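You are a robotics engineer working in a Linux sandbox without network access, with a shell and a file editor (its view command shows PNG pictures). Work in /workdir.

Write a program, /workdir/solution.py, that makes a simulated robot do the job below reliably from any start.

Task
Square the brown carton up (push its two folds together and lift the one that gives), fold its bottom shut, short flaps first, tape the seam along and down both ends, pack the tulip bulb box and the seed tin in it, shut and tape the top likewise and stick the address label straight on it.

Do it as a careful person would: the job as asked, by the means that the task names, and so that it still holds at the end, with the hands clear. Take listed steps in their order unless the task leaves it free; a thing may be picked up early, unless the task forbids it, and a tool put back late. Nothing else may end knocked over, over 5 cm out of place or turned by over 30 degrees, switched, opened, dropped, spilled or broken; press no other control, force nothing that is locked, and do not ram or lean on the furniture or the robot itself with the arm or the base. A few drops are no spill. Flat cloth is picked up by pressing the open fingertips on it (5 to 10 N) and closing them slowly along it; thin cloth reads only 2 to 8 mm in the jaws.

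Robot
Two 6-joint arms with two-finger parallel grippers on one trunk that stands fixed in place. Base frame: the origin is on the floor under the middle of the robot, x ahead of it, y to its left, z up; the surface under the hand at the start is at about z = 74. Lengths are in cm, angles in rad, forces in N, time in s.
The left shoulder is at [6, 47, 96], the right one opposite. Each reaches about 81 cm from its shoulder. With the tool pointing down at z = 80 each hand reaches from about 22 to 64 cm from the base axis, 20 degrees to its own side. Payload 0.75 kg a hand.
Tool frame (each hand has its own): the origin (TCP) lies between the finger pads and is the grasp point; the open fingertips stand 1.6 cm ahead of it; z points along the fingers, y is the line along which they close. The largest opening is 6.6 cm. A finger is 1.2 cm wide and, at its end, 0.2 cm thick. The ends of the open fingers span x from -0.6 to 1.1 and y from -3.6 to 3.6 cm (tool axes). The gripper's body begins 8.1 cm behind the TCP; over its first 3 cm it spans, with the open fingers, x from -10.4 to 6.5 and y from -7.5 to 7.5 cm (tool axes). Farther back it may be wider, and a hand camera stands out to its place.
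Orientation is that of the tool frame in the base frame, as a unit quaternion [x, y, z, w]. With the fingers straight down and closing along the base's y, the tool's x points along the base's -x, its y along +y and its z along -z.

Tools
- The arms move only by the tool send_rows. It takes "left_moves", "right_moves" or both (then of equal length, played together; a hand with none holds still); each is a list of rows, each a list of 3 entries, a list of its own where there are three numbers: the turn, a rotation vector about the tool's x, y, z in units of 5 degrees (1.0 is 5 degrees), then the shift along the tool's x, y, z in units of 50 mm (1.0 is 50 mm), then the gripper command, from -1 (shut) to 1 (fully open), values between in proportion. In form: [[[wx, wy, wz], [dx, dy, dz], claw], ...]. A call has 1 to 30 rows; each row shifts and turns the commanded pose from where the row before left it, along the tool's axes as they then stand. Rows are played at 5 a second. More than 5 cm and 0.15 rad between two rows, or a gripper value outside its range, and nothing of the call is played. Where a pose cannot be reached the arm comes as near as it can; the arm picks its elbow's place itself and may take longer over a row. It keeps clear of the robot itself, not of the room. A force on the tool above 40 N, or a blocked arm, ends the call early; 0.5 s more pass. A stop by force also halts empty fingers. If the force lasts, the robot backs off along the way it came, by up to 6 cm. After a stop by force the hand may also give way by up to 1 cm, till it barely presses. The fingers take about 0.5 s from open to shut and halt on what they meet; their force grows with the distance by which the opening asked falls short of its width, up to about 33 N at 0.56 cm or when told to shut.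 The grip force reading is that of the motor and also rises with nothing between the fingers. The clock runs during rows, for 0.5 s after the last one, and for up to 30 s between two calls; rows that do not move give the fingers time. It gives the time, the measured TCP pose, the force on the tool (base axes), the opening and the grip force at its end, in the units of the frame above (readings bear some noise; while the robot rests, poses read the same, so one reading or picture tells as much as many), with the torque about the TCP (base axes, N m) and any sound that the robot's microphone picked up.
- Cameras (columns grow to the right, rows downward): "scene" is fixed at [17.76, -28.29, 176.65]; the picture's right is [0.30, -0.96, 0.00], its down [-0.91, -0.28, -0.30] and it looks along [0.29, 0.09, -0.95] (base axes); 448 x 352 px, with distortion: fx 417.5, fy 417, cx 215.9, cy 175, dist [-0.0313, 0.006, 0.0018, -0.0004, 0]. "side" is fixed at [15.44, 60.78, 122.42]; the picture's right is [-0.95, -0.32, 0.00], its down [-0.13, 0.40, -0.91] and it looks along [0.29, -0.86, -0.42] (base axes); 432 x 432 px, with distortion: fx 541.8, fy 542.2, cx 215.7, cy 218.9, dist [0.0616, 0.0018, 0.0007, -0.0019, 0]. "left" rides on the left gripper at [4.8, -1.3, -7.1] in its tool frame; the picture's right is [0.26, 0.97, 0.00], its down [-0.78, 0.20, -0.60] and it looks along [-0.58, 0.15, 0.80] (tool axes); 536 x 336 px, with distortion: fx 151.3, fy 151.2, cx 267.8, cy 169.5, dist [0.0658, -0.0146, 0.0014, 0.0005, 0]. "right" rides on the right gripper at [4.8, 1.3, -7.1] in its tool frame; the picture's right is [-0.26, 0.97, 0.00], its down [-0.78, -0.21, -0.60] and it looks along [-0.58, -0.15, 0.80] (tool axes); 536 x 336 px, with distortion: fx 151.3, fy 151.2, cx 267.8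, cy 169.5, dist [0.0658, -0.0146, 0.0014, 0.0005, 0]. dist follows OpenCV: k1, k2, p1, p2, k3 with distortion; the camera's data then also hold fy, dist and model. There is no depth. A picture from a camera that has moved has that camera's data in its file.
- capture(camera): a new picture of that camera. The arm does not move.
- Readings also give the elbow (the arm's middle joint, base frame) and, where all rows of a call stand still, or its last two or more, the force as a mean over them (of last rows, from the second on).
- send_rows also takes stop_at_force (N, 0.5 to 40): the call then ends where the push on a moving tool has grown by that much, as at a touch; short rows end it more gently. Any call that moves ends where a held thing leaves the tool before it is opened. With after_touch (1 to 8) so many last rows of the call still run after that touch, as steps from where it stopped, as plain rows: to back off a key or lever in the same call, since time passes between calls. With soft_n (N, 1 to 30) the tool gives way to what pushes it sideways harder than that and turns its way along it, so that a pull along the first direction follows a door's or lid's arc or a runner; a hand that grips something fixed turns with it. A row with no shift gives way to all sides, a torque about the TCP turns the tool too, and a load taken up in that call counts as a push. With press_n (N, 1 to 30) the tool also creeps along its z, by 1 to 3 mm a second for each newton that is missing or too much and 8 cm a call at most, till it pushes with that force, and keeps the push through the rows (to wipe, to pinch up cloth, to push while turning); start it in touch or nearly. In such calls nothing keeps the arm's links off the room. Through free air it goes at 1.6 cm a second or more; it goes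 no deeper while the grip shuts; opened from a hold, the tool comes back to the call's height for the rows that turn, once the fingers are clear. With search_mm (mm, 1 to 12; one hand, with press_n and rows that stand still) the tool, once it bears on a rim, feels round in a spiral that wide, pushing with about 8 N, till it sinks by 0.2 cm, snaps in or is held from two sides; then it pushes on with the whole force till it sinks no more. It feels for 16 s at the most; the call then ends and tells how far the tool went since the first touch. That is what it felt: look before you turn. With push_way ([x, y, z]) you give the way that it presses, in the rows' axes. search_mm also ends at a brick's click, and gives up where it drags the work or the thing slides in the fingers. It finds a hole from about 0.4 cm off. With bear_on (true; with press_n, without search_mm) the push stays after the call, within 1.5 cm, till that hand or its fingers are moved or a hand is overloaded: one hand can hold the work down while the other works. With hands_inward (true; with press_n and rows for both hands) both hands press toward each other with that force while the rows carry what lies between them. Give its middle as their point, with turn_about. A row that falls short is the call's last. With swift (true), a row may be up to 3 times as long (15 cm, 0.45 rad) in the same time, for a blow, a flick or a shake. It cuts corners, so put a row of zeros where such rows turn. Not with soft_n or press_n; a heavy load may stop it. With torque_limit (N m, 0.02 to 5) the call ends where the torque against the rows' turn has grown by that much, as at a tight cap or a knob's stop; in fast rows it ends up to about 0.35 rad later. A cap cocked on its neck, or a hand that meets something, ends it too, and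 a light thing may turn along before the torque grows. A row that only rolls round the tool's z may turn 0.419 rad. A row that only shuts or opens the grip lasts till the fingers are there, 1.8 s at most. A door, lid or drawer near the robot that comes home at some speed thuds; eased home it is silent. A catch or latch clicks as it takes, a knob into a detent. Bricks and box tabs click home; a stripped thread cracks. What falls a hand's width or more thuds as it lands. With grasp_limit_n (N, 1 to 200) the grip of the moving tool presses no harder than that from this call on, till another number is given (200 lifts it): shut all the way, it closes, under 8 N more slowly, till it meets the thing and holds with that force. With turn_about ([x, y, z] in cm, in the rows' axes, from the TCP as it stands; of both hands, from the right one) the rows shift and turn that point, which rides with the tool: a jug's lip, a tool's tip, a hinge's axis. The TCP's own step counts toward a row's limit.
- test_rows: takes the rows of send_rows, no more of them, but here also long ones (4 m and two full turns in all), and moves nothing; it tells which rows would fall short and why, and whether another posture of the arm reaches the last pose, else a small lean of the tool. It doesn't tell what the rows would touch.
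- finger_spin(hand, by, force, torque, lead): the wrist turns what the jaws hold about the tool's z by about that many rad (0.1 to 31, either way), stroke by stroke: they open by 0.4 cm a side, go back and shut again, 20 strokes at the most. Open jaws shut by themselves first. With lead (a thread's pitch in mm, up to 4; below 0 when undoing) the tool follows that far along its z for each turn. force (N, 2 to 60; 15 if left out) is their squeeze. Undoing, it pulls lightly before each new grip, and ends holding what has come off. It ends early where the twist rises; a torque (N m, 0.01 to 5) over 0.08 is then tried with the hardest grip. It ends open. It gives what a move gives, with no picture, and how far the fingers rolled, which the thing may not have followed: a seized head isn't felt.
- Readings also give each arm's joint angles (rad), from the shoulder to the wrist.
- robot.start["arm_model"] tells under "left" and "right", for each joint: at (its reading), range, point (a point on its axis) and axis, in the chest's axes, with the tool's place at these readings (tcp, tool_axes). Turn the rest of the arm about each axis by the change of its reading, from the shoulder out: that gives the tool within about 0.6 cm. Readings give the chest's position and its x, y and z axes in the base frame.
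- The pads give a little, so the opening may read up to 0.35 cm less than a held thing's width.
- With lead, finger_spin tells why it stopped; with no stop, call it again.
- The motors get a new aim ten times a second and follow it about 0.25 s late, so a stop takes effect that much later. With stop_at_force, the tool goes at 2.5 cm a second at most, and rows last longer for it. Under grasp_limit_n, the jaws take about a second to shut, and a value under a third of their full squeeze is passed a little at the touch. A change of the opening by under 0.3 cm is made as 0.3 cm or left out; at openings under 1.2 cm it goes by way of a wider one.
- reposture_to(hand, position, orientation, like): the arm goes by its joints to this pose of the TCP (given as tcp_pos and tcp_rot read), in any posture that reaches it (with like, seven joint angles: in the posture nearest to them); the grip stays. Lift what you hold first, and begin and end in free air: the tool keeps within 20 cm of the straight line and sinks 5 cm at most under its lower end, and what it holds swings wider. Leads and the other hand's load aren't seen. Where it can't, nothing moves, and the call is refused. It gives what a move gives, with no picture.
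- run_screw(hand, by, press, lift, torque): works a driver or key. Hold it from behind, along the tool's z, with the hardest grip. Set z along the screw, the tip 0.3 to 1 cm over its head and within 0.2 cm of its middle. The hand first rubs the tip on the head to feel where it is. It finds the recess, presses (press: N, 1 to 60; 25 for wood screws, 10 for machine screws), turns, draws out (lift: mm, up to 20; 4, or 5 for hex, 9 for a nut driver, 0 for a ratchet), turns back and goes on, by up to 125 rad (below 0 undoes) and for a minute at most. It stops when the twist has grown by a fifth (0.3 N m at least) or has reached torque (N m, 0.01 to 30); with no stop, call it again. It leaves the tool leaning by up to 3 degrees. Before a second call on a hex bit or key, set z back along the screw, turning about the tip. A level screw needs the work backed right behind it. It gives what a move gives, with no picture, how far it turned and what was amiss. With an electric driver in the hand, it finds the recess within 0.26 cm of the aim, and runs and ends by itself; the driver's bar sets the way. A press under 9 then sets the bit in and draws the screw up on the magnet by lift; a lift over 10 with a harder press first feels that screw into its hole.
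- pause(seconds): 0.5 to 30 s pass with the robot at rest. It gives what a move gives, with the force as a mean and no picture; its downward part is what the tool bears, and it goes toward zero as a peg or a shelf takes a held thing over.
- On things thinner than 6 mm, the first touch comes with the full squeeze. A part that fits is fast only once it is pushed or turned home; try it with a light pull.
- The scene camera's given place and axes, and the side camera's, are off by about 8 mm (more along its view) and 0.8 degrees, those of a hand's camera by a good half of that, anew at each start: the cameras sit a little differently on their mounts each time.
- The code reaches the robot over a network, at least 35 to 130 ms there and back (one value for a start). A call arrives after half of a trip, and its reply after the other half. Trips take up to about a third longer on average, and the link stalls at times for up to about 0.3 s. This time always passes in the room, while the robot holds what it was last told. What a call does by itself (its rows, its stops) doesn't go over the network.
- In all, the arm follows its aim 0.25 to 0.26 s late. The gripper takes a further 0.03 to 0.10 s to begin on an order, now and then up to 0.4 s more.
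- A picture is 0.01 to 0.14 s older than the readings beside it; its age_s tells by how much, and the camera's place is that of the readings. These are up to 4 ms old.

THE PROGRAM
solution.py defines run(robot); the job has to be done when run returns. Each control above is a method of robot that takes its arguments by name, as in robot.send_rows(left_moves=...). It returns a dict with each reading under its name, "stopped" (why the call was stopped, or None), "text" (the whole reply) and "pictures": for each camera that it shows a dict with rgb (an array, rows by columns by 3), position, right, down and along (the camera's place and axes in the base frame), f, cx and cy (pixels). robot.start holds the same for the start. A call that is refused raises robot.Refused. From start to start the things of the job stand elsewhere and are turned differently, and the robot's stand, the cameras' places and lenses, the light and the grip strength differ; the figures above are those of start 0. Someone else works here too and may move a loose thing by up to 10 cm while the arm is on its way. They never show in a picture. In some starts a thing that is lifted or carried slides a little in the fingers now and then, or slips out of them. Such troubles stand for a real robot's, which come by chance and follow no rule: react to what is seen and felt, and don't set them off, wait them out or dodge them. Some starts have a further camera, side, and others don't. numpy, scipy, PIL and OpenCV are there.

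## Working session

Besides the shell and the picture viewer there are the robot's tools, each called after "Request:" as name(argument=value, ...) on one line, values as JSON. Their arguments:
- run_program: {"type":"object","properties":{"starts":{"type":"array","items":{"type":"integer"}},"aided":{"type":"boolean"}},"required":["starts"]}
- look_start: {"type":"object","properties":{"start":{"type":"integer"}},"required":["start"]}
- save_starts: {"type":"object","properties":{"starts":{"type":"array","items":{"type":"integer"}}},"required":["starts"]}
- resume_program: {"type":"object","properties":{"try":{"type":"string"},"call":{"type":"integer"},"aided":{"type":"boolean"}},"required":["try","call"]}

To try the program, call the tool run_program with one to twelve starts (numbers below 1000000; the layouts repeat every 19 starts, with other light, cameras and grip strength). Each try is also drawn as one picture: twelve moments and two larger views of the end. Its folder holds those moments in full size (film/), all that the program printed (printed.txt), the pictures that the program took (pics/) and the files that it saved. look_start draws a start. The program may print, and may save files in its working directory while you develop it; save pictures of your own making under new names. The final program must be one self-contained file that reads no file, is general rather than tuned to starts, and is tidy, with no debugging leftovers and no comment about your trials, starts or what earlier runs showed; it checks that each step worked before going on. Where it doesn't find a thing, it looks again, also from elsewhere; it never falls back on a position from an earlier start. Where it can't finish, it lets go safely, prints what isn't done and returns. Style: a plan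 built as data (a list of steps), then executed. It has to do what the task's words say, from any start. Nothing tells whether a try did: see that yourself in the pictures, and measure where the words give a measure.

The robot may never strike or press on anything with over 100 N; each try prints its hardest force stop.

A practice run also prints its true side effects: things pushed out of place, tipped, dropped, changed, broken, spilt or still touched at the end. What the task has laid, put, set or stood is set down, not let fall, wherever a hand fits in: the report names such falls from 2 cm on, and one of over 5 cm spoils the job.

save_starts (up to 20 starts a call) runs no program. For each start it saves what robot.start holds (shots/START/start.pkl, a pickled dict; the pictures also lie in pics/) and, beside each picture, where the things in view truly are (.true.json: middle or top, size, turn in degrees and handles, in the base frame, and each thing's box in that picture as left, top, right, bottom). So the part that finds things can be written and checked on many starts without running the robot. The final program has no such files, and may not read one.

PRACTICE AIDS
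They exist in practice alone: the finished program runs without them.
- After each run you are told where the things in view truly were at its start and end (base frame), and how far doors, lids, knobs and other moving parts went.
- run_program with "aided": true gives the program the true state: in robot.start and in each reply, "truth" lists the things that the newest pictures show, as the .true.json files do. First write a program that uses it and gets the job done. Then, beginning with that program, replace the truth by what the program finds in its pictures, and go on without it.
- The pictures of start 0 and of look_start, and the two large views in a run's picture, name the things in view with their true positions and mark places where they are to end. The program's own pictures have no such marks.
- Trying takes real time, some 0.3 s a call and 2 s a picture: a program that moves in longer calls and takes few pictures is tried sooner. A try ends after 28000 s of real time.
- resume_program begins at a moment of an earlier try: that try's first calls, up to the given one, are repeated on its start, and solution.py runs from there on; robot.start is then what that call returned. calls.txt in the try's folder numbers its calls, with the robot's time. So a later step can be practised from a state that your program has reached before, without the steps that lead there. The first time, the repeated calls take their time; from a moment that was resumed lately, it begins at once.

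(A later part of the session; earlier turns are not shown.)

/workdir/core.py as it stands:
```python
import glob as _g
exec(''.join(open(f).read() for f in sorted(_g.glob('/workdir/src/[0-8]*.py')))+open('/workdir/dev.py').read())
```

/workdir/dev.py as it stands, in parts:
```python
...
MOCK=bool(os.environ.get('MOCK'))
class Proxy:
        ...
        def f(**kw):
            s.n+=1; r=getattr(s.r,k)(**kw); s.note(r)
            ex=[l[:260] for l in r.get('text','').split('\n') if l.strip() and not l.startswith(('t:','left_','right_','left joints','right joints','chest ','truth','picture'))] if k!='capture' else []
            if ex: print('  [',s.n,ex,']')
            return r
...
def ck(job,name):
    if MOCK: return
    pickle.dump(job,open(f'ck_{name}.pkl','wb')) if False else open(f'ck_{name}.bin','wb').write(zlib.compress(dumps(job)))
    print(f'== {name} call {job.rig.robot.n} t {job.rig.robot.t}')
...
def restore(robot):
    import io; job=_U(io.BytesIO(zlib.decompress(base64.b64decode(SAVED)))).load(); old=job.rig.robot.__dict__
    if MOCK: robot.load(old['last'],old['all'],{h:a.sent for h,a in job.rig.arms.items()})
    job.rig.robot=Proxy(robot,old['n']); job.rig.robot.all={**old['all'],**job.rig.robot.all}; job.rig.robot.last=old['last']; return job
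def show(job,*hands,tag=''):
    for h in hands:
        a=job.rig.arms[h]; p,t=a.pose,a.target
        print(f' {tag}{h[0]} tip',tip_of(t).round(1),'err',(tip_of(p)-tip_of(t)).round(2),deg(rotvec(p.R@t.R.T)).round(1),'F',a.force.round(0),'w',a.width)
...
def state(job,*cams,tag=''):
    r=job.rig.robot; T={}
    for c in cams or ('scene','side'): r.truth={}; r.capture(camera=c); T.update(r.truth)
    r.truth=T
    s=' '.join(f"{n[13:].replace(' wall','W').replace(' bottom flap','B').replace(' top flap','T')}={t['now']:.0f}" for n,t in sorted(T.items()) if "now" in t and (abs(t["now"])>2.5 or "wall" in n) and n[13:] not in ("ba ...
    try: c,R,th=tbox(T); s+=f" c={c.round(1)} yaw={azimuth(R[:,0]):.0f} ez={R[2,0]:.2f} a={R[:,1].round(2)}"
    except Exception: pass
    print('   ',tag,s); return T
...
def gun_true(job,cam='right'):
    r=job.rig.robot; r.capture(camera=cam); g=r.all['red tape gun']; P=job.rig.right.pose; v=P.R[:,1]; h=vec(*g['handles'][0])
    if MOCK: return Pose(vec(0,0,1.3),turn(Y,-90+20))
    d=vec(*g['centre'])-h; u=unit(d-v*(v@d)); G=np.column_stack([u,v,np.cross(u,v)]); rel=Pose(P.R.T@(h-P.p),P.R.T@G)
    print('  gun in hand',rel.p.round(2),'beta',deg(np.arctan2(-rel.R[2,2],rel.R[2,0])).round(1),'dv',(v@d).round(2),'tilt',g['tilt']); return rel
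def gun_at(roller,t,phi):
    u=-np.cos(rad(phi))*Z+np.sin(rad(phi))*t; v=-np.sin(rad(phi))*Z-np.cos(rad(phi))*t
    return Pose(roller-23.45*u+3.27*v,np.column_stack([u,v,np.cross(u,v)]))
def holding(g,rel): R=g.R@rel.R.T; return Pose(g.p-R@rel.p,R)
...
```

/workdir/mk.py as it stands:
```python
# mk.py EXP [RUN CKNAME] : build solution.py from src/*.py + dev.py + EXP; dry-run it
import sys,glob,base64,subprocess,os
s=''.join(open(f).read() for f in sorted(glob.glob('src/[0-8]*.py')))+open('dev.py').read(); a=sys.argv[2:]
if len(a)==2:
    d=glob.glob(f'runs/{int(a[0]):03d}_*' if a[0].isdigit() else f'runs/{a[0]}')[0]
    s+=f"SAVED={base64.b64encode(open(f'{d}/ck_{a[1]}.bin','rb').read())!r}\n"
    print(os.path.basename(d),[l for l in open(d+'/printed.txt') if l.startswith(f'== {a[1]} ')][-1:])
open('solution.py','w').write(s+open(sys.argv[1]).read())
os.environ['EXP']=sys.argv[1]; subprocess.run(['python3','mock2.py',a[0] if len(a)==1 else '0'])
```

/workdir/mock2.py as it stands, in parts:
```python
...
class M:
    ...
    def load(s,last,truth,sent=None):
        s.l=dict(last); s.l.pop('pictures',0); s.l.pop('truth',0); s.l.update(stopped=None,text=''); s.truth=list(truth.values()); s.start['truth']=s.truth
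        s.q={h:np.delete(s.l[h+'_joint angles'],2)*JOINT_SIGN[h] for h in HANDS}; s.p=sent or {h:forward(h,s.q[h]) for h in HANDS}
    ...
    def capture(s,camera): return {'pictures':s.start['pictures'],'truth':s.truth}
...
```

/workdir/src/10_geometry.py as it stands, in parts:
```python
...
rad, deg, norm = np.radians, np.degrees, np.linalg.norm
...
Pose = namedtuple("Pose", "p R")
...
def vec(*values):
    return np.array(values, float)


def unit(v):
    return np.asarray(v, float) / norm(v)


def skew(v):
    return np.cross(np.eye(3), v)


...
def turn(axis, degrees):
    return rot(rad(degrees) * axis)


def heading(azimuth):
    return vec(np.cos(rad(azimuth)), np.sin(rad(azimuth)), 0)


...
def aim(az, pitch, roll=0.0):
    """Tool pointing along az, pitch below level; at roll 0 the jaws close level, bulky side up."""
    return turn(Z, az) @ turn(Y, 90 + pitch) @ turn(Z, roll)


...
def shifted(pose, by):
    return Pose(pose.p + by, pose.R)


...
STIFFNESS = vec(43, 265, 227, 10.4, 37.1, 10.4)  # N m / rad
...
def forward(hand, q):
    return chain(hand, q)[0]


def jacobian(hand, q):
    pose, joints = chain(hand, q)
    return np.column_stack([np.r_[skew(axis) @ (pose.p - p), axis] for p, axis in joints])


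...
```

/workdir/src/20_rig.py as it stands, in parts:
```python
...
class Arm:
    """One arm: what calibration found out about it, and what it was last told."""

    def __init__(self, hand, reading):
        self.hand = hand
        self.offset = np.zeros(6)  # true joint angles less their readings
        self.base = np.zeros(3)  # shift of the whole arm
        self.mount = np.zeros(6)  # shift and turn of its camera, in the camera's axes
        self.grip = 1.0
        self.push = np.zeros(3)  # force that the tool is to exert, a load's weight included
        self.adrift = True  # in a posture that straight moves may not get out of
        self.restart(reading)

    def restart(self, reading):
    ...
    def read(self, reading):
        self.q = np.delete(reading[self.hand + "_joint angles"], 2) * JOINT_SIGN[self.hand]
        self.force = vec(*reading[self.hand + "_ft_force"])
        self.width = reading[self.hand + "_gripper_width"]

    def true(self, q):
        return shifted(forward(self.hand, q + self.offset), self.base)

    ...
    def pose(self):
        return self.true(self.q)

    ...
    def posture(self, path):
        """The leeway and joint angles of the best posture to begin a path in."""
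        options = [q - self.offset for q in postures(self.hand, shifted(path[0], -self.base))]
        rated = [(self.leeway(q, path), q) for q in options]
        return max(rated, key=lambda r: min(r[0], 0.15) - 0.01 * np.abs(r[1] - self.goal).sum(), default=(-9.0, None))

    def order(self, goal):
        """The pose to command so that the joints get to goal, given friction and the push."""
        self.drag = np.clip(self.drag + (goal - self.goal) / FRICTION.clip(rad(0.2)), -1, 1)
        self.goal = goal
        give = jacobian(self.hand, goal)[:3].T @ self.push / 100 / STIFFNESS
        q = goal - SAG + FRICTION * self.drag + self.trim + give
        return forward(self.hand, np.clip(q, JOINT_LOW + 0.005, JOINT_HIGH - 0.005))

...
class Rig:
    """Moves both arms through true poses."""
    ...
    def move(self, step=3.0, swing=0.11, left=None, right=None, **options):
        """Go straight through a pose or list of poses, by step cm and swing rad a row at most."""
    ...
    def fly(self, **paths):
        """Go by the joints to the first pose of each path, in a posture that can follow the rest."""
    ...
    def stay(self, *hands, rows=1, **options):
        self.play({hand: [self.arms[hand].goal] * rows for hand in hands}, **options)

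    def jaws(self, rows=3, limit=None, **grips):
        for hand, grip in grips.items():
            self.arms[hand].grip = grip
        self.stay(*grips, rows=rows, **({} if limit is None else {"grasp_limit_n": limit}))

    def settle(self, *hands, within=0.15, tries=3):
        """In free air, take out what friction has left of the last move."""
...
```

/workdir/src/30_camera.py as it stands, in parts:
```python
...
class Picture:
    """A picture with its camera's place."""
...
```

```bash
cd /workdir && python3 - <<'EOF'
import json
T=json.load(open('shots/4/pics/000_scene.true.json'))
print(T.keys())
for t in T['things']:
    if 'gun' in t['name'] or 'inside' in t['name'] or 'label' in t['name']: print(t)
EOF
cat runs/024_start4/printed.txt | tail -20; ls runs/02[3-7]*/pics | head -80 | tr '\n' ' '
```

```text
dict_keys(['time_s', 'things'])
{'name': 'brown carton inside', 'top': [32.4, -8.9, 81.8], 'size': [19.8, 13.8], 'yaw': -96.0}
{'name': 'address label', 'centre': [55.1, 17.2, 81.5], 'size': [7.6, 11.4, 0.0], 'yaw': -88.0, 'tilt': 0, 'foot_top_z': [81.4, 81.6], 'box': [115, 162, 151, 207]}
{'name': 'label feeder', 'centre': [57.7, 17.3, 77.7], 'size': [12.0, 11.8, 7.5], 'yaw': -88.0, 'tilt': 0, 'foot_top_z': [74.0, 81.5], 'box': [105, 152, 158, 207]}
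 r tip [ 40.3 -51.7  76.3] err [ 0.01  0.04 -0.15] [-0.2 -0.  -0.3] F [0. 1. 3.] w 2.16
  gun in hand [1.03 0.18 0.86] beta 90.1 dv 1.74 tilt 0
  gun in hand [-0.54  0.39  0.39] beta -13.0 dv 1.75 tilt 47
  gun in hand [-0.08  0.4  -0.29] beta -13.5 dv 1.64 tilt 90
== above call 70 t 101.7
 r tip [ 35.3 -18.   97.9] err [0.3  0.05 0.41] [ 0.5 -0.3 -0.5] F [ 3.  3. 17.] w 2.16
 r tip [ 34.7 -22.9  97.9] err [-0.24  0.1   0.38] [ 0.7  0.3 -0.2] F [2. 3. 7.] w 2.16
  gun in hand [-0.11  0.33 -0.2 ] beta -13.5 dv 1.61 tilt 90
 r tip [ 34.  -29.9  97.9] err [-0.29  0.02  0.08] [ 0.2  0.5 -0.2] F [3. 3. 4.] w 2.16
  gun in hand [-0.2   0.38 -0.27] beta -13.9 dv 1.66 tilt 90
 r tip [ 33.8 -31.9 102.9] err [-0.18 -0.07  0.17] [0.2 0.2 0.1] F [ 1.  1. -7.] w 2.16
  gun in hand [-0.3   0.36 -0.17] beta -14.2 dv 1.69 tilt 90
['brown carton', 'tulip bulb box', 'brown carton inside', 'seed tin', 'address label', 'brown carton left wall', 'brown carton left bottom flap', 'brown carton front bottom flap', 'brown carton back wall', 'brown carton left top flap', 'brown carton back bottom flap', 'brown carton front top flap', 'brown carton right wall', 'brown carton back top flap', 'brown carton right bottom flap', 'label feeder', 'brown carton right top flap', 'red tape gun', 'leaflet']
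== laid call 82 t 110.2
runs/023_start4/pics: 080_scene.json 080_scene.png 085_left.json 085_left.png 086_scene.json 086_scene.png 089_left.json 089_left.png 091_left.json 091_left.png 092_scene.json 092_scene.png 094_left.json 094_left.png 095_scene.json 095_scene.png 097_left.json 097_left.png 098_scene.json 098_scene.png  runs/024_start4/pics: 074_right.json 074_right.png 077_right.json 077_right.png 081_right.json 081_right.png 086_left.json 086_left.png 090_left.json 090_left.png 092_left.json 092_left.png 093_right.json 093_right.png 095_left.json 095_left.png 096_right.json 096_right.png 099_left.json 099_left.png 100_scene.json 100_scene.png  runs/025_start4/pics: 087_left.json 087_left.png 088_right.json 088_right.png 094_right.json 094_right.png 103_left.json 103_left.png 105_scene.json 105_scene.png 107_right.json 107_right.png 116_left.json 116_left.png 118_scene.json 118_scene.png 120_right.json 120_right.png 129_left.json 129_left.png 131_scene.json 131_scene.png  runs/026_start4/pics: 077_scene.json 077_scene.png 079_scene.json 079_scene.png 081_scene.json 081_scene.png 083_scene.json 083_scene.png 085_scene.json 
```

```bash
cd /workdir && python3 - <<'EOF'
from PIL import Image
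a=Image.open('runs/024_start4/pics/086_left.png'); b=Image.open('runs/024_start4/pics/074_right.png'); c=Image.open('runs/024_start4/pics/081_right.png'); d=Image.open('runs/024_start4/pics/099_left.png')
im=Image.new('RGB',(1072,672)); 
for i,x in enumerate((a,b,c,d)): im.paste(x,(536*(i%2),336*(i//2)))
im.save('v/a.png')
EOF
sed -n '/^SAVED/,$p' runs/025_start4/solution.py | tail -n +2 | cut -c1-260
```

```text
def run(robot):
    job=restore(robot); rig=job.rig; r=rig.robot; rel=gun_true(job)
    rig.move(left=shifted(rig.left.target,6*Z+8*Y+10*X),right=shifted(rig.right.target,3*Z-5*Y+3*X))
    P=rig.right.target
    rig.move(right=[Pose(P.p,turn(Z,a)@P.R) for a in (45,90)])
    t=heading(0); c=vec(37,-22,74.9+1.25)
    H=lambda d,z,phi:holding(gun_at(c+d*t+z*Z,t,phi),rel)
    for y,phi in ((-28,25),(-21,44),(-14,54)):
        c[1]=y
        rig.move(right=H(0,4,phi),step=2.5); rel=gun_true(job); rig.move(right=H(0,3,phi)); rig.settle('right')
        rig.move(right=H(0,0,phi),step=1); rig.stay('right',rows=3,push={'right':-2*Z}); show(job,'right')
        rig.move(right=H(8,0,phi),step=1); show(job,'right'); r.capture(camera='left')
        rig.move(right=H(9,4,phi),step=1,push={'right':4*Z}); show(job,'right'); r.capture(camera='scene')
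```

View /workdir/v/a.png

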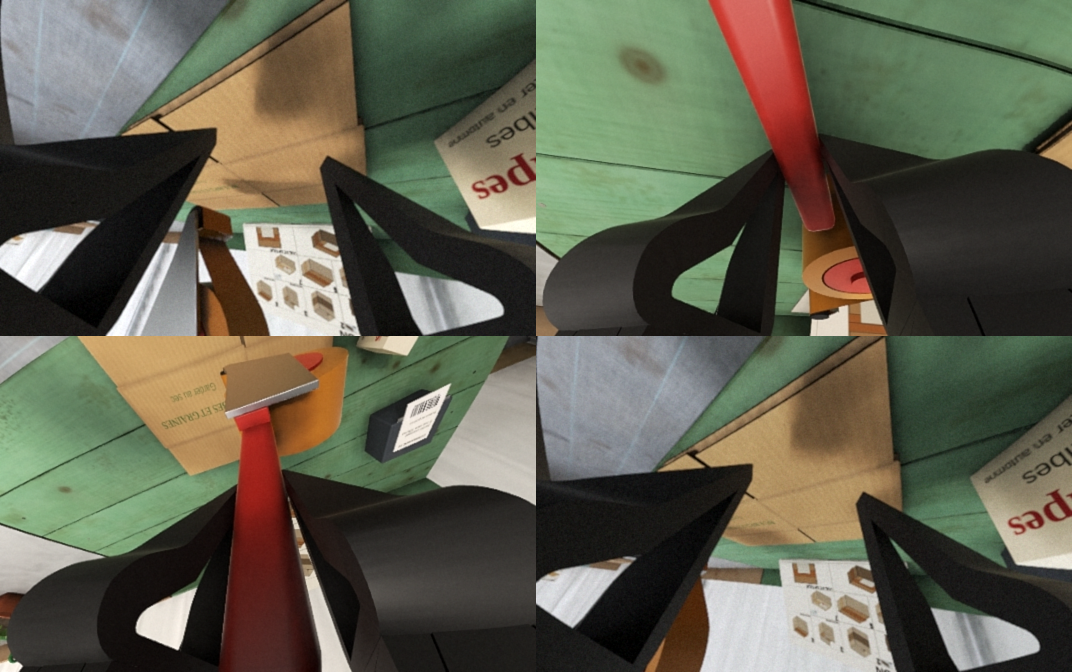

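```bash
cd /workdir && grep -l "" runs/0*/pics/*right.json | wc -l; python3 - <<'EOF'
import glob,json,numpy as np,cv2
exec(open('core.py').read())
from PIL import Image
# best view of the gun lying, among survey pictures of run 022
T={t['name']:t for t in json.load(open('shots/4/pics/000_scene.true.json'))['things']}
def load(f):
    d=json.load(open(f[:-4]+'.json')); d['rgb']=np.array(Image.open(f).convert('RGB')); return Picture(d)
print(json.load(open('runs/024_start4/pics/074_right.json')).keys())
a=Image.open('runs/024_start4/pics/086_left.png').crop((150,190,300,336)).resize((600,584),Image.LANCZOS)
b=Image.open('start0/pics/000_scene.png')
import pickle
s=pickle.load(open('shots/0/start.pkl','rb'))
b=Image.fromarray(s['pictures']['scene']['rgb']).crop((340,160,440,290)).resize((450,584),Image.LANCZOS)
im=Image.new('RGB',(1050,584)); im.paste(a,(0,0)); im.paste(b,(600,0)); im.save('v/a.png')
EOF
```

```text
119
dict_keys(['position', 'right', 'down', 'along', 'f', 'cx', 'cy', 'fy', 'dist', 'model', 'age_s'])
```

View /workdir/v/a.png

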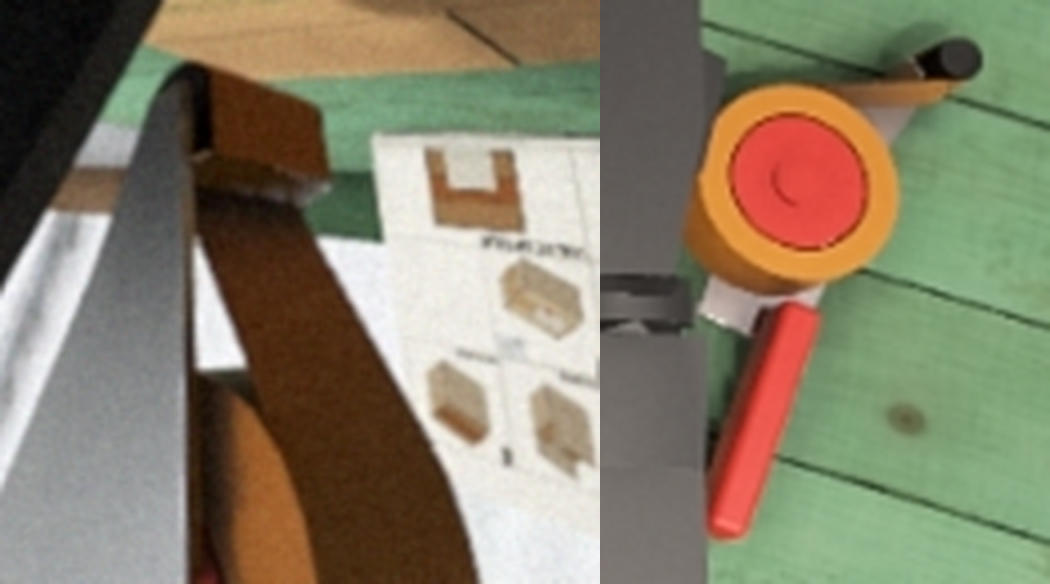

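```bash
cd /workdir && cat > e.py <<'EOF'
@safe
def run(robot):
    job=restore(robot); rig=job.rig; r=rig.robot; T=r.all
    c=vec(37.6,-13.6,86.6); yaw=-61; e=heading(yaw); a=heading(yaw+90); top=c+5.33*Z
    g=T['red tape gun']; h=vec(*g['handles'][0]); G=turn(Z,g['yaw']); u,v,_=G.T
    P=Pose(h+1.0*Z+1.0*u,aim(g['yaw'],90))
    rig.move(right=shifted(rig.right.target,8*Z+10*e)); rig.fly(right=[shifted(P,20*Z),P]); rig.move(right=shifted(P,3*Z)); rig.settle('right'); rig.move(right=P,step=1.5); rig.jaws(right=-1,rows=5,limit=200); show(job,'right'); gun_true(job)
    rig.right.push=2*Z
    rig.move(right=[Pose(P.p+14*Z+2*u,aim(g['yaw'],70)),Pose(P.p+29*Z+8*u,aim(g['yaw'],35))],step=2.5,push={'right':4*Z}); rel=gun_true(job)
    if MOCK: rel=Pose(vec(0,0.3,0),turn(Y,-90-13))
    H=lambda s,z,phi:holding(gun_at(top+s*e+(z+1.25)*Z,e,phi),rel)
    rig.move(right=[H(22,4,-30),H(6,4,-40)],step=2.5)
    if not MOCK: rel=gun_true(job)
    rig.move(right=H(0,2.5,-40),step=2); rig.settle('right'); state(job,'scene','side'); ck(job,'above')
    rig.move(right=H(0,0,-40),step=0.7); rig.stay('right',rows=3,push={'right':-3*Z}); show(job,'right')
    for s in (5,10):
        rig.move(right=H(s,0,-40),step=0.7); show(job,'right'); state(job,'scene','side')
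    gun_true(job); ck(job,'end')
    W=lambda k:(10.85+1.25*np.sin(rad(k)),1.25*np.cos(rad(k))-1.25)
    rig.move(right=[H(*W(k),-40-k*0.4) for k in (0,30,60,90)],step=0.7,push={'right':2*Z-2*e}); show(job,'right'); state(job,'scene','side')
    rig.move(right=H(12.1,-6,-76),step=0.7); show(job,'right'); state(job,'scene','side'); ck(job,'down')
    rig.move(right=H(12.3,-6,-40),step=1.5); show(job,'right'); state(job,'scene','side')
    rig.move(right=H(18,-4,-40),step=1,push={'right':4*Z}); show(job,'right'); state(job,'scene','side','right'); print([n for n in r.all if 'carton' not in n])
EOF
python3 mk.py e.py 62 held
```

```text
 r tip [ 40.3 -51.7  76.3] err [0.03 0.18 0.  ] [ 0.2 -0.1  0.2] F [ 0.  0. -2.] w 0.0

  File "solution.py", line 662, in run
    try: f(robot)
         ~^^^^^^^
  File "solution.py", line 689, in run
    rig.move(right=[H(22,4,-30),H(6,4,-40)],step=2.5)
    ~~~~~~~~^^^^^^^^^^^^^^^^^^^^^^^^^^^^^^^^^^^^^^^^^
  File "solution.py", line 295, in move
    raise Trouble(f"the {hand} hand cannot reach {path[i + 1].p.round()}")
<run_path>.Trouble: the right hand cannot reach [ 53. -41. 119.]

062_start4 ['== held call 194 t 288.6\n']
```

```bash
cd /workdir && cat > t3.py <<'EOF'
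exec(open('core.py').read())
import pickle
class R: start=pickle.load(open('shots/4/start.pkl','rb'))
rig=Rig(R); arm=rig.right
def relp(beta,flip=0):
    b=rad(beta); u=vec(-np.sin(b),0,np.cos(b)); v=Y; G=np.column_stack([u,v,np.cross(u,v)]); return Pose(vec(0,0.3,1.2)-1.0*u,G)
def path(c,yaw,d,beta,keys):
    e=heading(yaw); top=vec(*c,91.9); return [holding(gun_at(top+d*s*e+(z+1.25)*Z,d*e,phi),relp(beta)) for s,z,phi in keys]
full=[(-14,-6,0),(-12.1,-6,0),(-12.1,-1,-3),(-10,0,-10),(9,0,-40),(12.1,-1,-60),(12.1,-6,-60),(12.3,-6,-42),(16,-4,-42)]
half=[(0,3,-40),(0,0,-40)]+full[4:]
if __name__=='__main__':
  print(relp(90).R.round(1))
  for name,keys in (('half',half),('full',full)):
    for c,yaw in (((37.6,-13.6),-61),((37,-8),-75),((37,-12),-90),((37,-8),-45),((36,-4),-61)):
      for d in (1,-1):
        print(name,c,yaw,d,' '.join(f"{b}:{arm.posture(path(c,yaw,d,b,keys))[0]:.2f}" for b in (-90,-70,-50,-30,-13,15,30,50,70,90) if arm.posture(path(c,yaw,d,b,keys))[0]>0))
EOF
python3 t3.py
```

```text
[[-1.  0. -0.]
 [ 0.  1.  0.]
 [ 0.  0. -1.]]
half (37.6, -13.6) -61 1 -90:0.28 -70:0.24 -50:0.50 -30:0.51 -13:0.25
half (37.6, -13.6) -61 -1 70:0.37 90:0.50
half (37, -8) -75 1 -90:0.32 -50:0.32 -30:0.45 -13:0.48 15:0.12
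half (37, -8) -75 -1 
half (37, -12) -90 1 -90:0.17 -50:0.15 -30:0.39 -13:0.44 15:0.26 30:0.06
half (37, -12) -90 -1 
half (37, -8) -45 1 -90:0.34 -70:0.47 -50:0.51 -30:0.28
half (37, -8) -45 -1 50:0.01 70:0.49 90:0.51
half (36, -4) -61 1 -90:0.36 -50:0.44 -30:0.49 -13:0.45
half (36, -4) -61 -1 90:0.13
full (37.6, -13.6) -61 1 -90:0.31 -50:0.40 -30:0.49
full (37.6, -13.6) -61 -1 
full (37, -8) -75 1 -90:0.32 -50:0.30
full (37, -8) -75 -1 
full (37, -12) -90 1 -90:0.17
full (37, -12) -90 -1 
full (37, -8) -45 1 -90:0.33 -50:0.44 -30:0.28
full (37, -8) -45 -1 
full (36, -4) -61 1 -90:0.36 -50:0.39
full (36, -4) -61 -1 90:0.13
```

```bash
cd /workdir && python3 - <<'EOF'
s=open('e.py').read()
s=s.replace("Pose(P.p+29*Z+8*u,aim(g['yaw'],35))]","Pose(P.p+25*Z+8*u,aim(g['yaw'],35)),Pose(P.p+32*Z+10*u,aim(g['yaw']+15,8))]").replace("turn(Y,-90-13))","turn(Y,-90+40))")
s=s.replace("if MOCK: rel=Pose(vec(0,0.3,0),turn(Y,-90+40))","if MOCK: b=rad(-40); uu=vec(-np.sin(b),0,np.cos(b)); rel=Pose(vec(0,0.3,0),np.column_stack([uu,Y,np.cross(uu,Y)]))")
open('e.py','w').write(s)
EOF
python3 mk.py e.py 62 held
```

```text
mock ok, calls 22 rows 153 min room 0.182 hands near (e.py line: cm) {}
062_start4 ['== held call 194 t 288.6\n']
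```

Request:
resume_program(try="062_start4", call=194, aided=true)

```text
start 4: the program ran to its end; ended at 333 s after 40 calls; force stops 0; side effects: order carton back bottom is still touched; order carton front bottom is still touched; order gun is still touched; picture: runs/063_start4/film.png
truly, at the start (base frame, cm): brown carton middle [36.9, -9.4, 74.2], turned -96.0 degrees; tulip bulb box middle [34.3, 11.4, 77.5], turned -30.0 degrees; brown carton inside top [32.4, -8.9, 81.8], turned -96.0 degrees; seed tin middle [30.4, 23.0, 77.7], turned 141.0 degrees; address label middle [55.1, 17.2, 81.5], turned -88.0 degrees; brown carton left wall middle [37.2, -6.4, 74.8], turned to 2.0 degrees (shut 90.0, open 0.0); brown carton left bottom flap middle [28.8, -5.5, 74.8], turned to 0.0 degrees (shut 90.0, open 0.0); brown carton front bottom flap middle [28.0, -8.4, 74.2], turned to 0.0 degrees (shut 90.0, open 0.0); brown carton back wall middle [35.3, -24.3, 75.1], turned to 178.0 degrees (shut 90.0, open 0.0); brown carton left top flap middle [45.6, -7.3, 74.8], turned to 0.0 degrees (shut 90.0, open 0.0); brown carton back bottom flap middle [26.4, -23.3, 75.1], turned to 0.0 degrees (shut 90.0, open 0.0); brown carton front top flap middle [45.7, -10.3, 74.2], turned to 0.0 degrees (shut 90.0, open 0.0); brown carton right wall middle [35.0, -27.3, 74.4], turned to 2.0 degrees (shut 90.0, open 0.0); brown carton back top flap middle [44.1, -25.2, 75.1], turned to 0.0 degrees (shut 90.0, open 0.0); brown carton right bottom flap middle [26.5, -26.4, 74.4], turned to -0.0 degrees (shut 90.0, open 0.0); label feeder middle [57.7, 17.3, 77.7], turned -88.0 degrees
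truly, at the end (base frame, cm): brown carton middle [31.0, -17.1, 86.6], turned -61.0 degrees; tulip bulb box middle [41.5, 23.2, 77.5], turned -40.0 degrees; brown carton inside top [37.7, -13.4, 91.1], turned -61.0 degrees; seed tin middle [30.4, 23.0, 77.7], turned 141.0 degrees; address label middle [55.1, 17.2, 81.5], turned -88.0 degrees; brown carton left bottom flap middle [34.4, -7.6, 91.3], turned to 90.0 degrees (shut 90.0, open 0.0); brown carton left wall middle [32.6, -4.2, 86.6], turned to 88.7 degrees (shut 90.0, open 0.0); brown carton front bottom flap middle [34.4, -15.3, 91.7], turned to 90.3 degrees (shut 90.0, open 0.0); brown carton back bottom flap middle [41.3, -11.7, 91.7], turned to 90.3 degrees (shut 90.0, open 0.0); red tape gun middle [49.1, -33.8, 103.2], turned 115.0 degrees; brown carton right bottom flap middle [41.3, -19.4, 91.3], turned to 90.0 degrees (shut 90.0, open 0.0); brown carton left top flap middle [32.6, -4.2, 78.1], turned to -0.0 degrees (shut 90.0, open 0.0); brown carton front top flap middle [31.2, -17.1, 77.8], turned to 1.8 degrees (shut 90.0, open 0.0); brown carton right wall middle [43.1, -22.8, 86.6], turned to 88.7 degrees (shut 90.0, open 0.0); brown carton right top flap middle [43.0, -22.8, 78.2], turned to 0.3 degrees (shut 90.0, open 0.0); label feeder middle [57.7, 17.3, 77.7], turned -88.0 degrees
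truly, parts that move: brown carton left wall turns from 90 (shut) to 0 (open) degrees: 2 at the start, 2 to 88.7 on the way, 88.7 at the end; brown carton left bottom flap turns from 90 (shut) to 0 (open) degrees: 0 at the start, 0 to 95.7 on the way, 90 at the end; brown carton front bottom flap turns from 90 (shut) to 0 (open) degrees: 0 at the start, -1.4 to 90.4 on the way, 90.3 at the end; brown carton back wall turns from 90 (shut) to 0 (open) degrees: 178 at the start, 91.3 to 178 on the way, 91.3 at the end; brown carton left top flap turns from 90 (shut) to 0 (open) degrees: 0 at the start, 0 to 0 on the way, -0 at the end; brown carton back bottom flap turns from 90 (shut) to 0 (open) degrees: 0 at the start, -1.5 to 90.3 on the way, 90.3 at the end; brown carton front top flap turns from 90 (shut) to 0 (open) degrees: 0 at the start, 0 to 4.8 on the way, 1.8 at the end; brown carton right wall turns from 90 (shut) to 0 (open) degrees: 2 at the start, 2 to 88.7 on the way, 88.7 at the end
 r tip [ 40.3 -51.7  76.3] err [ 0.23 -0.06  0.17] [-0.2 -0.4 -0.3] F [ 0. -0.  5.] w 2.16
  gun in hand [1.18 0.14 1.16] beta 89.8 dv 1.88 tilt 0
  gun in hand [-0.72  0.12  0.72] beta -46.0 dv 1.83 tilt 52
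  gun in hand [-0.72  0.22  0.49] beta -47.3 dv 1.68 tilt 88
     backB=90 frontB=90 frontT=4 leftB=90 leftW=89 rightB=90 c=[ 37.6 -13.6  86.6] yaw=-61 ez=0.00 a=[ 0.  0. -1.]
== above call 212 t 312.3
  [ 214 ['heard: rip'] ]
 r tip [ 43.7 -23.9 112.1] err [ 0.14 -0.73 -0.63] [-0.3  2.7 -2.1] F [ 1. -1.  6.] w 2.18
  [ 215 ['heard: rip'] ]
 r tip [ 46.1 -28.2 112.1] err [-0.29 -0.37 -1.06] [-0.7  3.8 -1.1] F [-4.  1.  1.] w 2.2
     backB=90 frontB=90 frontT=4 leftB=90 leftW=89 rightB=90 c=[ 37.6 -13.6  86.6] yaw=-61 ez=0.00 a=[ 0.  0. -1.]
  [ 218 ['heard: rip, rip'] ]
 r tip [ 48.5 -32.6 112.1] err [-0.5  -0.53 -1.11] [-0.8  4.3 -1.1] F [-4.  1.  1.] w 2.2
     backB=90 frontB=90 frontT=4 leftB=90 leftW=89 rightB=90 c=[ 37.6 -13.6  86.6] yaw=-61 ez=0.00 a=[ 0.  0. -1.]
  gun in hand [-0.71  0.33  0.32] beta -44.5 dv 2.15 tilt 90
== end call 221 t 319.5
 r tip [ 53.8 -42.2 100.3] err [-0.56  0.94 -0.01] [1.1 1.5 2.2] F [-5.  1. -2.] w 2.18
     backB=90 frontB=90 leftB=90 leftW=89 rightB=90 c=[ 37.8 -13.5  86.6] yaw=-61 ez=0.00 a=[ 0.  0. -1.]
 r tip [ 53.8 -42.2  95.5] err [-0.35  0.49  0.89] [4.9 6.6 0. ] F [ 1. -1.  7.] w 2.32
     backB=90 frontB=90 leftB=90 leftW=89 rightB=90 c=[ 37.9 -13.5  86.6] yaw=-61 ez=0.00 a=[ 0.  0. -1.]
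== down call 227 t 327.9
  [ 228 ['heard: rip'] ]
 r tip [ 49.6 -34.6 106.1] err [-0.55  0.93  1.72] [ 6.5  4.1 -2.5] F [ 3. -1.  7.] w 2.44
     backB=90 frontB=90 leftB=90 leftW=89 rightB=90 c=[ 37.9 -13.5  86.6] yaw=-61 ez=0.00 a=[ 0.  0. -1.]
  [ 231 ['heard: rip'] ]
 r tip [ 52.4 -39.6 108.1] err [-0.06  0.02  0.37] [1.4 0.  0. ] F [-5.  1. -6.] w 2.24
     backB=90 frontB=90 leftB=90 leftW=89 rightB=90 c=[ 37.8 -13.5  86.6] yaw=-61 ez=0.00 a=[ 0.  0. -1.]
['tulip bulb box', 'seed tin', 'address label', 'label feeder', 'red tape gun', 'leaflet']
```

```bash
cd /workdir && ls runs/063_start4/pics/*.png | xargs -n1 basename | tr '\n' ' '; python3 - <<'EOF'
from PIL import Image
import glob
F=sorted(glob.glob('runs/063_start4/pics/*side.png'))[-6:]
print(Image.open(F[0]).size)
im=Image.new('RGB',(1080,720))
for i,f in enumerate(F): im.paste(Image.open(f).crop((110,90,350,330)).resize((360,360),Image.LANCZOS),(360*(i%3),360*(i//3)))
im.save('v/a.png')
EOF
```

```text
240_right.png 249_right.png 252_right.png 254_right.png 258_scene.png 259_side.png 263_scene.png 264_side.png 266_scene.png 267_side.png 268_right.png 270_scene.png 271_side.png 273_scene.png 274_side.png 276_scene.png 277_side.png 279_scene.png 280_side.png 281_right.png (432, 432)
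```

View /workdir/v/a.png

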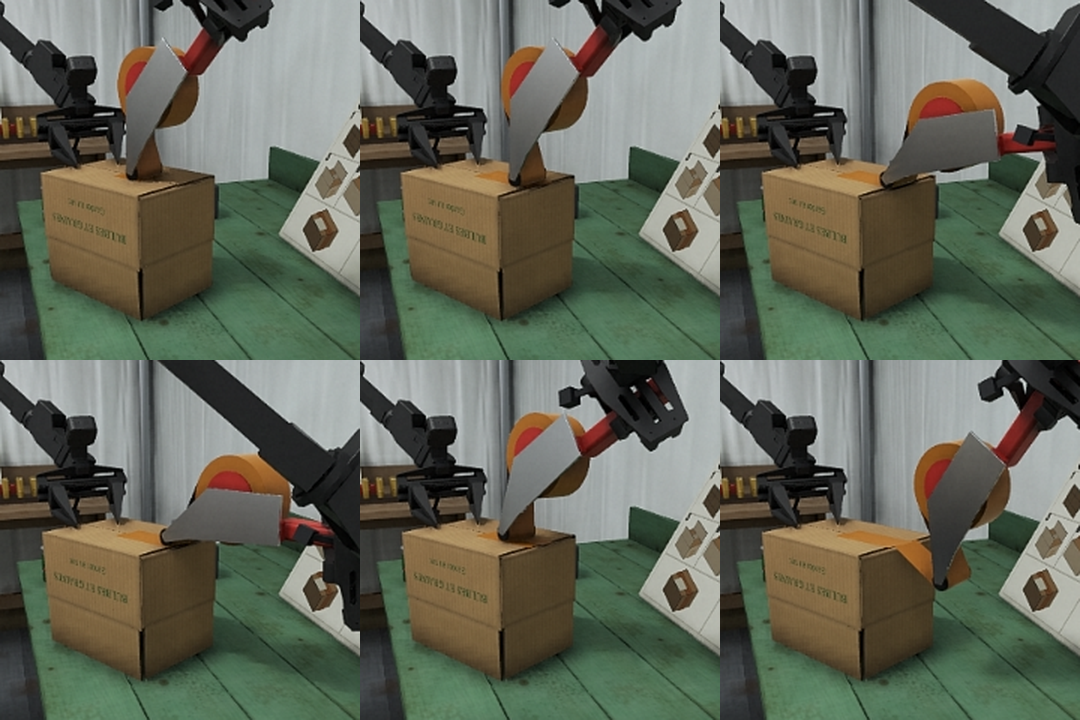

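```bash
cd /workdir && cp e.py e_tape0.py && python3 - <<'EOF'
s=open('src/20_rig.py').read()
s=s.replace('''    """One arm: what calibration found out about it, and what it was last told."""
''','''    """One arm: what calibration found out about it, and what it was last told."""

    lever = np.zeros(3)  # where the push acts, in the tool's frame
    load = (0.0, np.zeros(3))  # the weight of what is held, and where that acts
''')
s=s.replace("# force that the tool is to exert, a load's weight included","# force that the tool is to exert")
s=s.replace('''        give = jacobian(self.hand, goal)[:3].T @ self.push / 100 / STIFFNESS
''','''        R, (weight, middle) = forward(self.hand, goal).R, self.load
        wrench = np.r_[self.push + weight * Z, skew(R @ self.lever) @ self.push + skew(R @ middle) @ Z * weight]
        give = jacobian(self.hand, goal).T @ wrench / 100 / STIFFNESS
''')
open('src/20_rig.py','w').write(s)
s=open('dev.py').read()
s+='''
def gun_pose(job,cam='right'):
    """True pose of the gun (handle middle), from the truth and the tool's closing axis."""
    r=job.rig.robot; r.capture(camera=cam); g=r.all['red tape gun']; P=job.rig.right.pose; h=vec(*g['handles'][0]); d=vec(*g['centre'])-h
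    if MOCK: b=rad(-46); uu=vec(-np.sin(b),0,np.cos(b)); return Pose(vec(0,0.3,0),np.column_stack([uu,Y,np.cross(uu,Y)]))
    w=unit(np.cross(d,P.R[:,1])); u=turn(w,-deg(np.arctan2(1.8,9.35)))@unit(d); G=np.column_stack([u,np.cross(w,u),w]); return Pose(P.R.T@(h-P.p),P.R.T@G)
ROLLER=vec(23.45,-3.27,0)
def gshow(job,rel,top,e,tag=''):
    arm=job.rig.right; A=np.column_stack([e,np.cross(Z,e),Z]); now=gun_pose(job)
    f=lambda P,rel:A.T@(P.p+P.R@(rel.p+rel.R@ROLLER)-top)-1.25*Z
    G=A.T@arm.pose.R@now.R
    print(f'  {tag} roller aim',f(arm.target,rel).round(1),'joints',f(arm.pose,rel).round(1),'true',f(arm.pose,now).round(1),'lean',deg(np.arctan2(G[0,0],-G[2,0])).round(),'w',G[:,2].round(2),'F',(A.T@arm.force).round(),'wd',arm.width); return now
'''
open('dev.py','w').write(s)
EOF
cat > e.py <<'EOF'
@safe
def run(robot):
    job=restore(robot); rig=job.rig; r=rig.robot; arm=rig.right
    c=vec(37.6,-13.6,86.6); yaw=-61; e=heading(yaw); a=heading(yaw+90); top=c+5.33*Z
    rel=gun_pose(job); arm.lever=rel.p+rel.R@ROLLER; arm.load=(4.0,rel.p+rel.R@vec(11,1.5,0)); arm.push=0*Z; arm.trim=np.zeros(6)
    H=lambda s,z,phi:holding(gun_at(top+s*e+(z+1.25)*Z,e,phi),rel)
    rig.move(right=H(0,2.5,-40),hold=2); gshow(job,rel,top,e,'free')
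    rig.move(right=H(0,0,-40),step=0.7); gshow(job,rel,top,e,'touch'); rig.stay('right',rows=3,push={'right':-4*Z}); gshow(job,rel,top,e,'press')
    for s,F in ((2,2),(5,3),(8,4),(10.5,4)):
        rig.move(right=H(s,0,-40),step=0.7,push={'right':-4*Z+F*e}); gshow(job,rel,top,e)
    ck(job,'end')
    rig.move(right=H(13,-0.5,-50),step=0.7,push={'right':4*e}); gshow(job,rel,top,e); state(job,'side')
    rig.move(right=[H(13,-2,-60),H(12.1,-4,-70)],step=0.7,push={'right':-4*Z-2*e}); gshow(job,rel,top,e); state(job,'side')
    rig.move(right=H(12.1,-6,-70),step=0.7); gshow(job,rel,top,e); state(job,'side'); ck(job,'down')
    for phi in (-55,-45,-35):
        rig.move(right=H(12.1,-6,phi),step=1.5,push={'right':-2*Z-2*e}); gshow(job,rel,top,e); state(job,'side')
    rig.move(right=H(18,-6,-35),step=1,push={'right':0*Z}); gshow(job,rel,top,e); state(job,'side'); ck(job,'cut')
    rig.move(left=shifted(rig.left.target,6*Z),push={'left':0*Z},hold=5); state(job,'side')
EOF
python3 mk.py e.py 63 above
```

```text
mock ok, calls 15 rows 82 min room 0.458 hands near (e.py line: cm) {}
063_start4 ['== above call 212 t 312.3\n']
```

Request:
resume_program(try="063_start4", call=212, aided=true)

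```text
start 4: the program ran to its end; ended at 340 s after 38 calls; force stops 0; side effects: order gun is still touched; picture: runs/064_start4/film.png
truly, at the start (base frame, cm): brown carton middle [36.9, -9.4, 74.2], turned -96.0 degrees; tulip bulb box middle [34.3, 11.4, 77.5], turned -30.0 degrees; brown carton inside top [32.4, -8.9, 81.8], turned -96.0 degrees; seed tin middle [30.4, 23.0, 77.7], turned 141.0 degrees; address label middle [55.1, 17.2, 81.5], turned -88.0 degrees; brown carton left wall middle [37.2, -6.4, 74.8], turned to 2.0 degrees (shut 90.0, open 0.0); brown carton left bottom flap middle [28.8, -5.5, 74.8], turned to 0.0 degrees (shut 90.0, open 0.0); brown carton front bottom flap middle [28.0, -8.4, 74.2], turned to 0.0 degrees (shut 90.0, open 0.0); brown carton back wall middle [35.3, -24.3, 75.1], turned to 178.0 degrees (shut 90.0, open 0.0); brown carton left top flap middle [45.6, -7.3, 74.8], turned to 0.0 degrees (shut 90.0, open 0.0); brown carton back bottom flap middle [26.4, -23.3, 75.1], turned to 0.0 degrees (shut 90.0, open 0.0); brown carton front top flap middle [45.7, -10.3, 74.2], turned to 0.0 degrees (shut 90.0, open 0.0); brown carton right wall middle [35.0, -27.3, 74.4], turned to 2.0 degrees (shut 90.0, open 0.0); brown carton back top flap middle [44.1, -25.2, 75.1], turned to 0.0 degrees (shut 90.0, open 0.0); brown carton right bottom flap middle [26.5, -26.4, 74.4], turned to -0.0 degrees (shut 90.0, open 0.0); label feeder middle [57.7, 17.3, 77.7], turned -88.0 degrees
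truly, at the end (base frame, cm): brown carton middle [31.1, -17.1, 86.6], turned -61.0 degrees; tulip bulb box middle [41.5, 23.2, 77.5], turned -40.0 degrees; brown carton inside top [37.8, -13.3, 91.1], turned -61.0 degrees; seed tin middle [30.4, 23.0, 77.7], turned 141.0 degrees; address label middle [55.1, 17.2, 81.5], turned -88.0 degrees; brown carton left bottom flap middle [34.4, -7.5, 91.3], turned to 90.0 degrees (shut 90.0, open 0.0); brown carton front bottom flap middle [34.4, -15.2, 91.7], turned to 90.3 degrees (shut 90.0, open 0.0); brown carton back bottom flap middle [41.3, -11.7, 91.7], turned to 90.3 degrees (shut 90.0, open 0.0); red tape gun middle [49.0, -32.0, 103.5], turned 113.0 degrees; brown carton left wall middle [32.6, -4.2, 86.6], turned to 88.7 degrees (shut 90.0, open 0.0); brown carton right bottom flap middle [41.3, -19.4, 91.3], turned to 90.0 degrees (shut 90.0, open 0.0); brown carton back wall middle [44.6, -9.8, 86.6], turned to 91.3 degrees (shut 90.0, open 0.0); brown carton left top flap middle [32.6, -4.2, 78.2], turned to -0.0 degrees (shut 90.0, open 0.0); brown carton right wall middle [43.1, -22.8, 86.6], turned to 88.7 degrees (shut 90.0, open 0.0); brown carton front top flap middle [31.2, -17.1, 77.8], turned to 1.3 degrees (shut 90.0, open 0.0); brown carton right top flap middle [43.1, -22.8, 78.2], turned to 0.3 degrees (shut 90.0, open 0.0)
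truly, parts that move: brown carton left wall turns from 90 (shut) to 0 (open) degrees: 2 at the start, 2 to 88.7 on the way, 88.7 at the end; brown carton left bottom flap turns from 90 (shut) to 0 (open) degrees: 0 at the start, 0 to 90 on the way, 90 at the end; brown carton front bottom flap turns from 90 (shut) to 0 (open) degrees: 0 at the start, 0 to 90.3 on the way, 90.3 at the end; brown carton back wall turns from 90 (shut) to 0 (open) degrees: 178 at the start, 91.3 to 178 on the way, 91.3 at the end; brown carton left top flap turns from 90 (shut) to 0 (open) degrees: 0 at the start, 0 to 0 on the way, -0 at the end; brown carton back bottom flap turns from 90 (shut) to 0 (open) degrees: 0 at the start, 0 to 90.3 on the way, 90.3 at the end; brown carton front top flap turns from 90 (shut) to 0 (open) degrees: 0 at the start, 0 to 3.8 on the way, 1.3 at the end; brown carton right wall turns from 90 (shut) to 0 (open) degrees: 2 at the start, 2 to 88.7 on the way, 88.7 at the end
lean -40.0 w [ 0.  1. -0.] F [2. 4. 2.] wd 2.16
  [ 220 ['heard: rip'] ]
   roller aim [2. 0. 0.] joints [ 4.4  0.1 -0.4] true [ 4.1  0.2 -0.2] lean -37.0 w [0.02 1.   0.01] F [-3. -4. -0.] wd 2.16
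  [ 222 ['heard: rip'] ]
   roller aim [5. 0. 0.] joints [ 8.2 -0.1 -0.7] true [ 7.7  0.1 -0.2] lean -38.0 w [0.04 1.   0.01] F [-3. -3.  2.] wd 2.16
  [ 224 ['heard: rip'] ]
   roller aim [8. 0. 0.] joints [14.9 -0.9 -2.8] true [14.8 -0.9 -2.7] lean -30.0 w [ 0.  1. -0.] F [-3. -2. -6.] wd 2.16
   roller aim [10.5 -0.   0. ] joints [17.2 -1.4 -3. ] true [16.8 -1.  -2.9] lean -31.0 w [0.01 1.   0.  ] F [-4. -4. -6.] wd 2.16
== end call 227 t 322.9
   roller aim [13.  -0.  -0.5] joints [16.   1.2 -0. ] true [15.8  1.4  0.1] lean -47.0 w [0.04 1.   0.06] F [-3. -3. -5.] wd 2.16
     backB=90 frontB=90 leftB=90 leftW=89 rightB=90 c=[ 37.8 -13.5  86.6] yaw=-61 ez=0.00 a=[ 0.  0. -1.]
   roller aim [12.1 -0.  -4. ] joints [12.3 -1.  -5.7] true [12.3 -0.7 -6. ] lean -65.0 w [-0.04  1.    0.02] F [ 2. -1. -2.] wd 2.16
     backB=90 frontB=90 leftB=90 leftW=89 rightB=90 c=[ 37.8 -13.5  86.6] yaw=-61 ez=0.00 a=[ 0.  0. -1.]
   roller aim [12.1 -0.  -6. ] joints [12.3 -0.8 -7.4] true [12.3 -0.5 -7.6] lean -66.0 w [-0.04  1.    0.03] F [ 4. -0. -1.] wd 2.16
     backB=90 frontB=90 leftB=90 leftW=89 rightB=90 c=[ 37.8 -13.5  86.6] yaw=-61 ez=0.00 a=[ 0.  0. -1.]
== down call 236 t 331.1
   roller aim [12.1  0.  -6. ] joints [12.   0.8 -5. ] true [12.2  1.1 -5.4] lean -53.0 w [-0.01  1.    0.05] F [ 6.  4. -6.] wd 2.18
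     backB=90 frontB=90 leftB=90 leftW=89 rightB=90 c=[ 37.8 -13.5  86.6] yaw=-61 ez=0.00 a=[ 0.  0. -1.]
   roller aim [12.1 -0.  -6. ] joints [11.7  1.  -4.5] true [12.4  1.4 -5.1] lean -43.0 w [-0.01  1.    0.06] F [ 5.  5. -4.] wd 2.2
     backB=90 frontB=90 leftB=90 leftW=89 rightB=90 c=[ 37.8 -13.5  86.6] yaw=-61 ez=0.00 a=[ 0.  0. -1.]
  [ 243 ['heard: snap'] ]
   roller aim [12.1 -0.  -6. ] joints [11.7  1.1 -4.3] true [12.7  1.4 -4.8] lean -33.0 w [-0.    1.    0.06] F [ 7.  4. -3.] wd 2.2
     backB=90 frontB=90 leftB=90 leftW=89 rightB=90 c=[ 37.8 -13.5  86.6] yaw=-61 ez=0.00 a=[ 0.  0. -1.]
   roller aim [18. -0. -6.] joints [16.9  1.4 -3.7] true [17.8  1.8 -4.2] lean -34.0 w [0.01 1.   0.05] F [-3. -4. -5.] wd 2.22
     backB=90 frontB=90 leftB=90 leftW=89 rightB=90 c=[ 37.8 -13.5  86.6] yaw=-61 ez=0.00 a=[ 0.  0. -1.]
== cut call 248 t 337.4
     backB=90 frontB=90 leftB=90 leftW=89 rightB=90 c=[ 37.8 -13.5  86.6] yaw=-61 ez=0.00 a=[ 0.  0. -1.]
```

```bash
cd /workdir && head -5 runs/064_start4/printed.txt; python3 - <<'EOF'
from PIL import Image
import glob
F=sorted(glob.glob('runs/064_start4/pics/*side.png'))[-8:]
im=Image.new('RGB',(1200,600))
for i,f in enumerate(F): im.paste(Image.open(f).crop((130,120,330,320)).resize((300,300),Image.LANCZOS),(300*(i%4),300*(i//4)))
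im.save('v/a.png')
EOF
```

```text
  free roller aim [ 0.  -0.   2.5] joints [-1.5  0.9  4.3] true [-1.6  0.9  4.3] lean -43.0 w [0.   1.   0.02] F [ 1.  6. -3.] wd 2.16
  touch roller aim [ 0. -0.  0.] joints [-1.4  0.8  1.8] true [-1.6  0.7  1.8] lean -44.0 w [0.01 1.   0.02] F [ 1.  5. -2.] wd 2.16
  [ 218 ['heard: rip'] ]
  press roller aim [ 0. -0.  0.] joints [ 0.4 -0.  -0.2] true [ 0.2 -0.  -0.1] lean -40.0 w [ 0.  1. -0.] F [2. 4. 2.] wd 2.16
  [ 220 ['heard: rip'] ]
```

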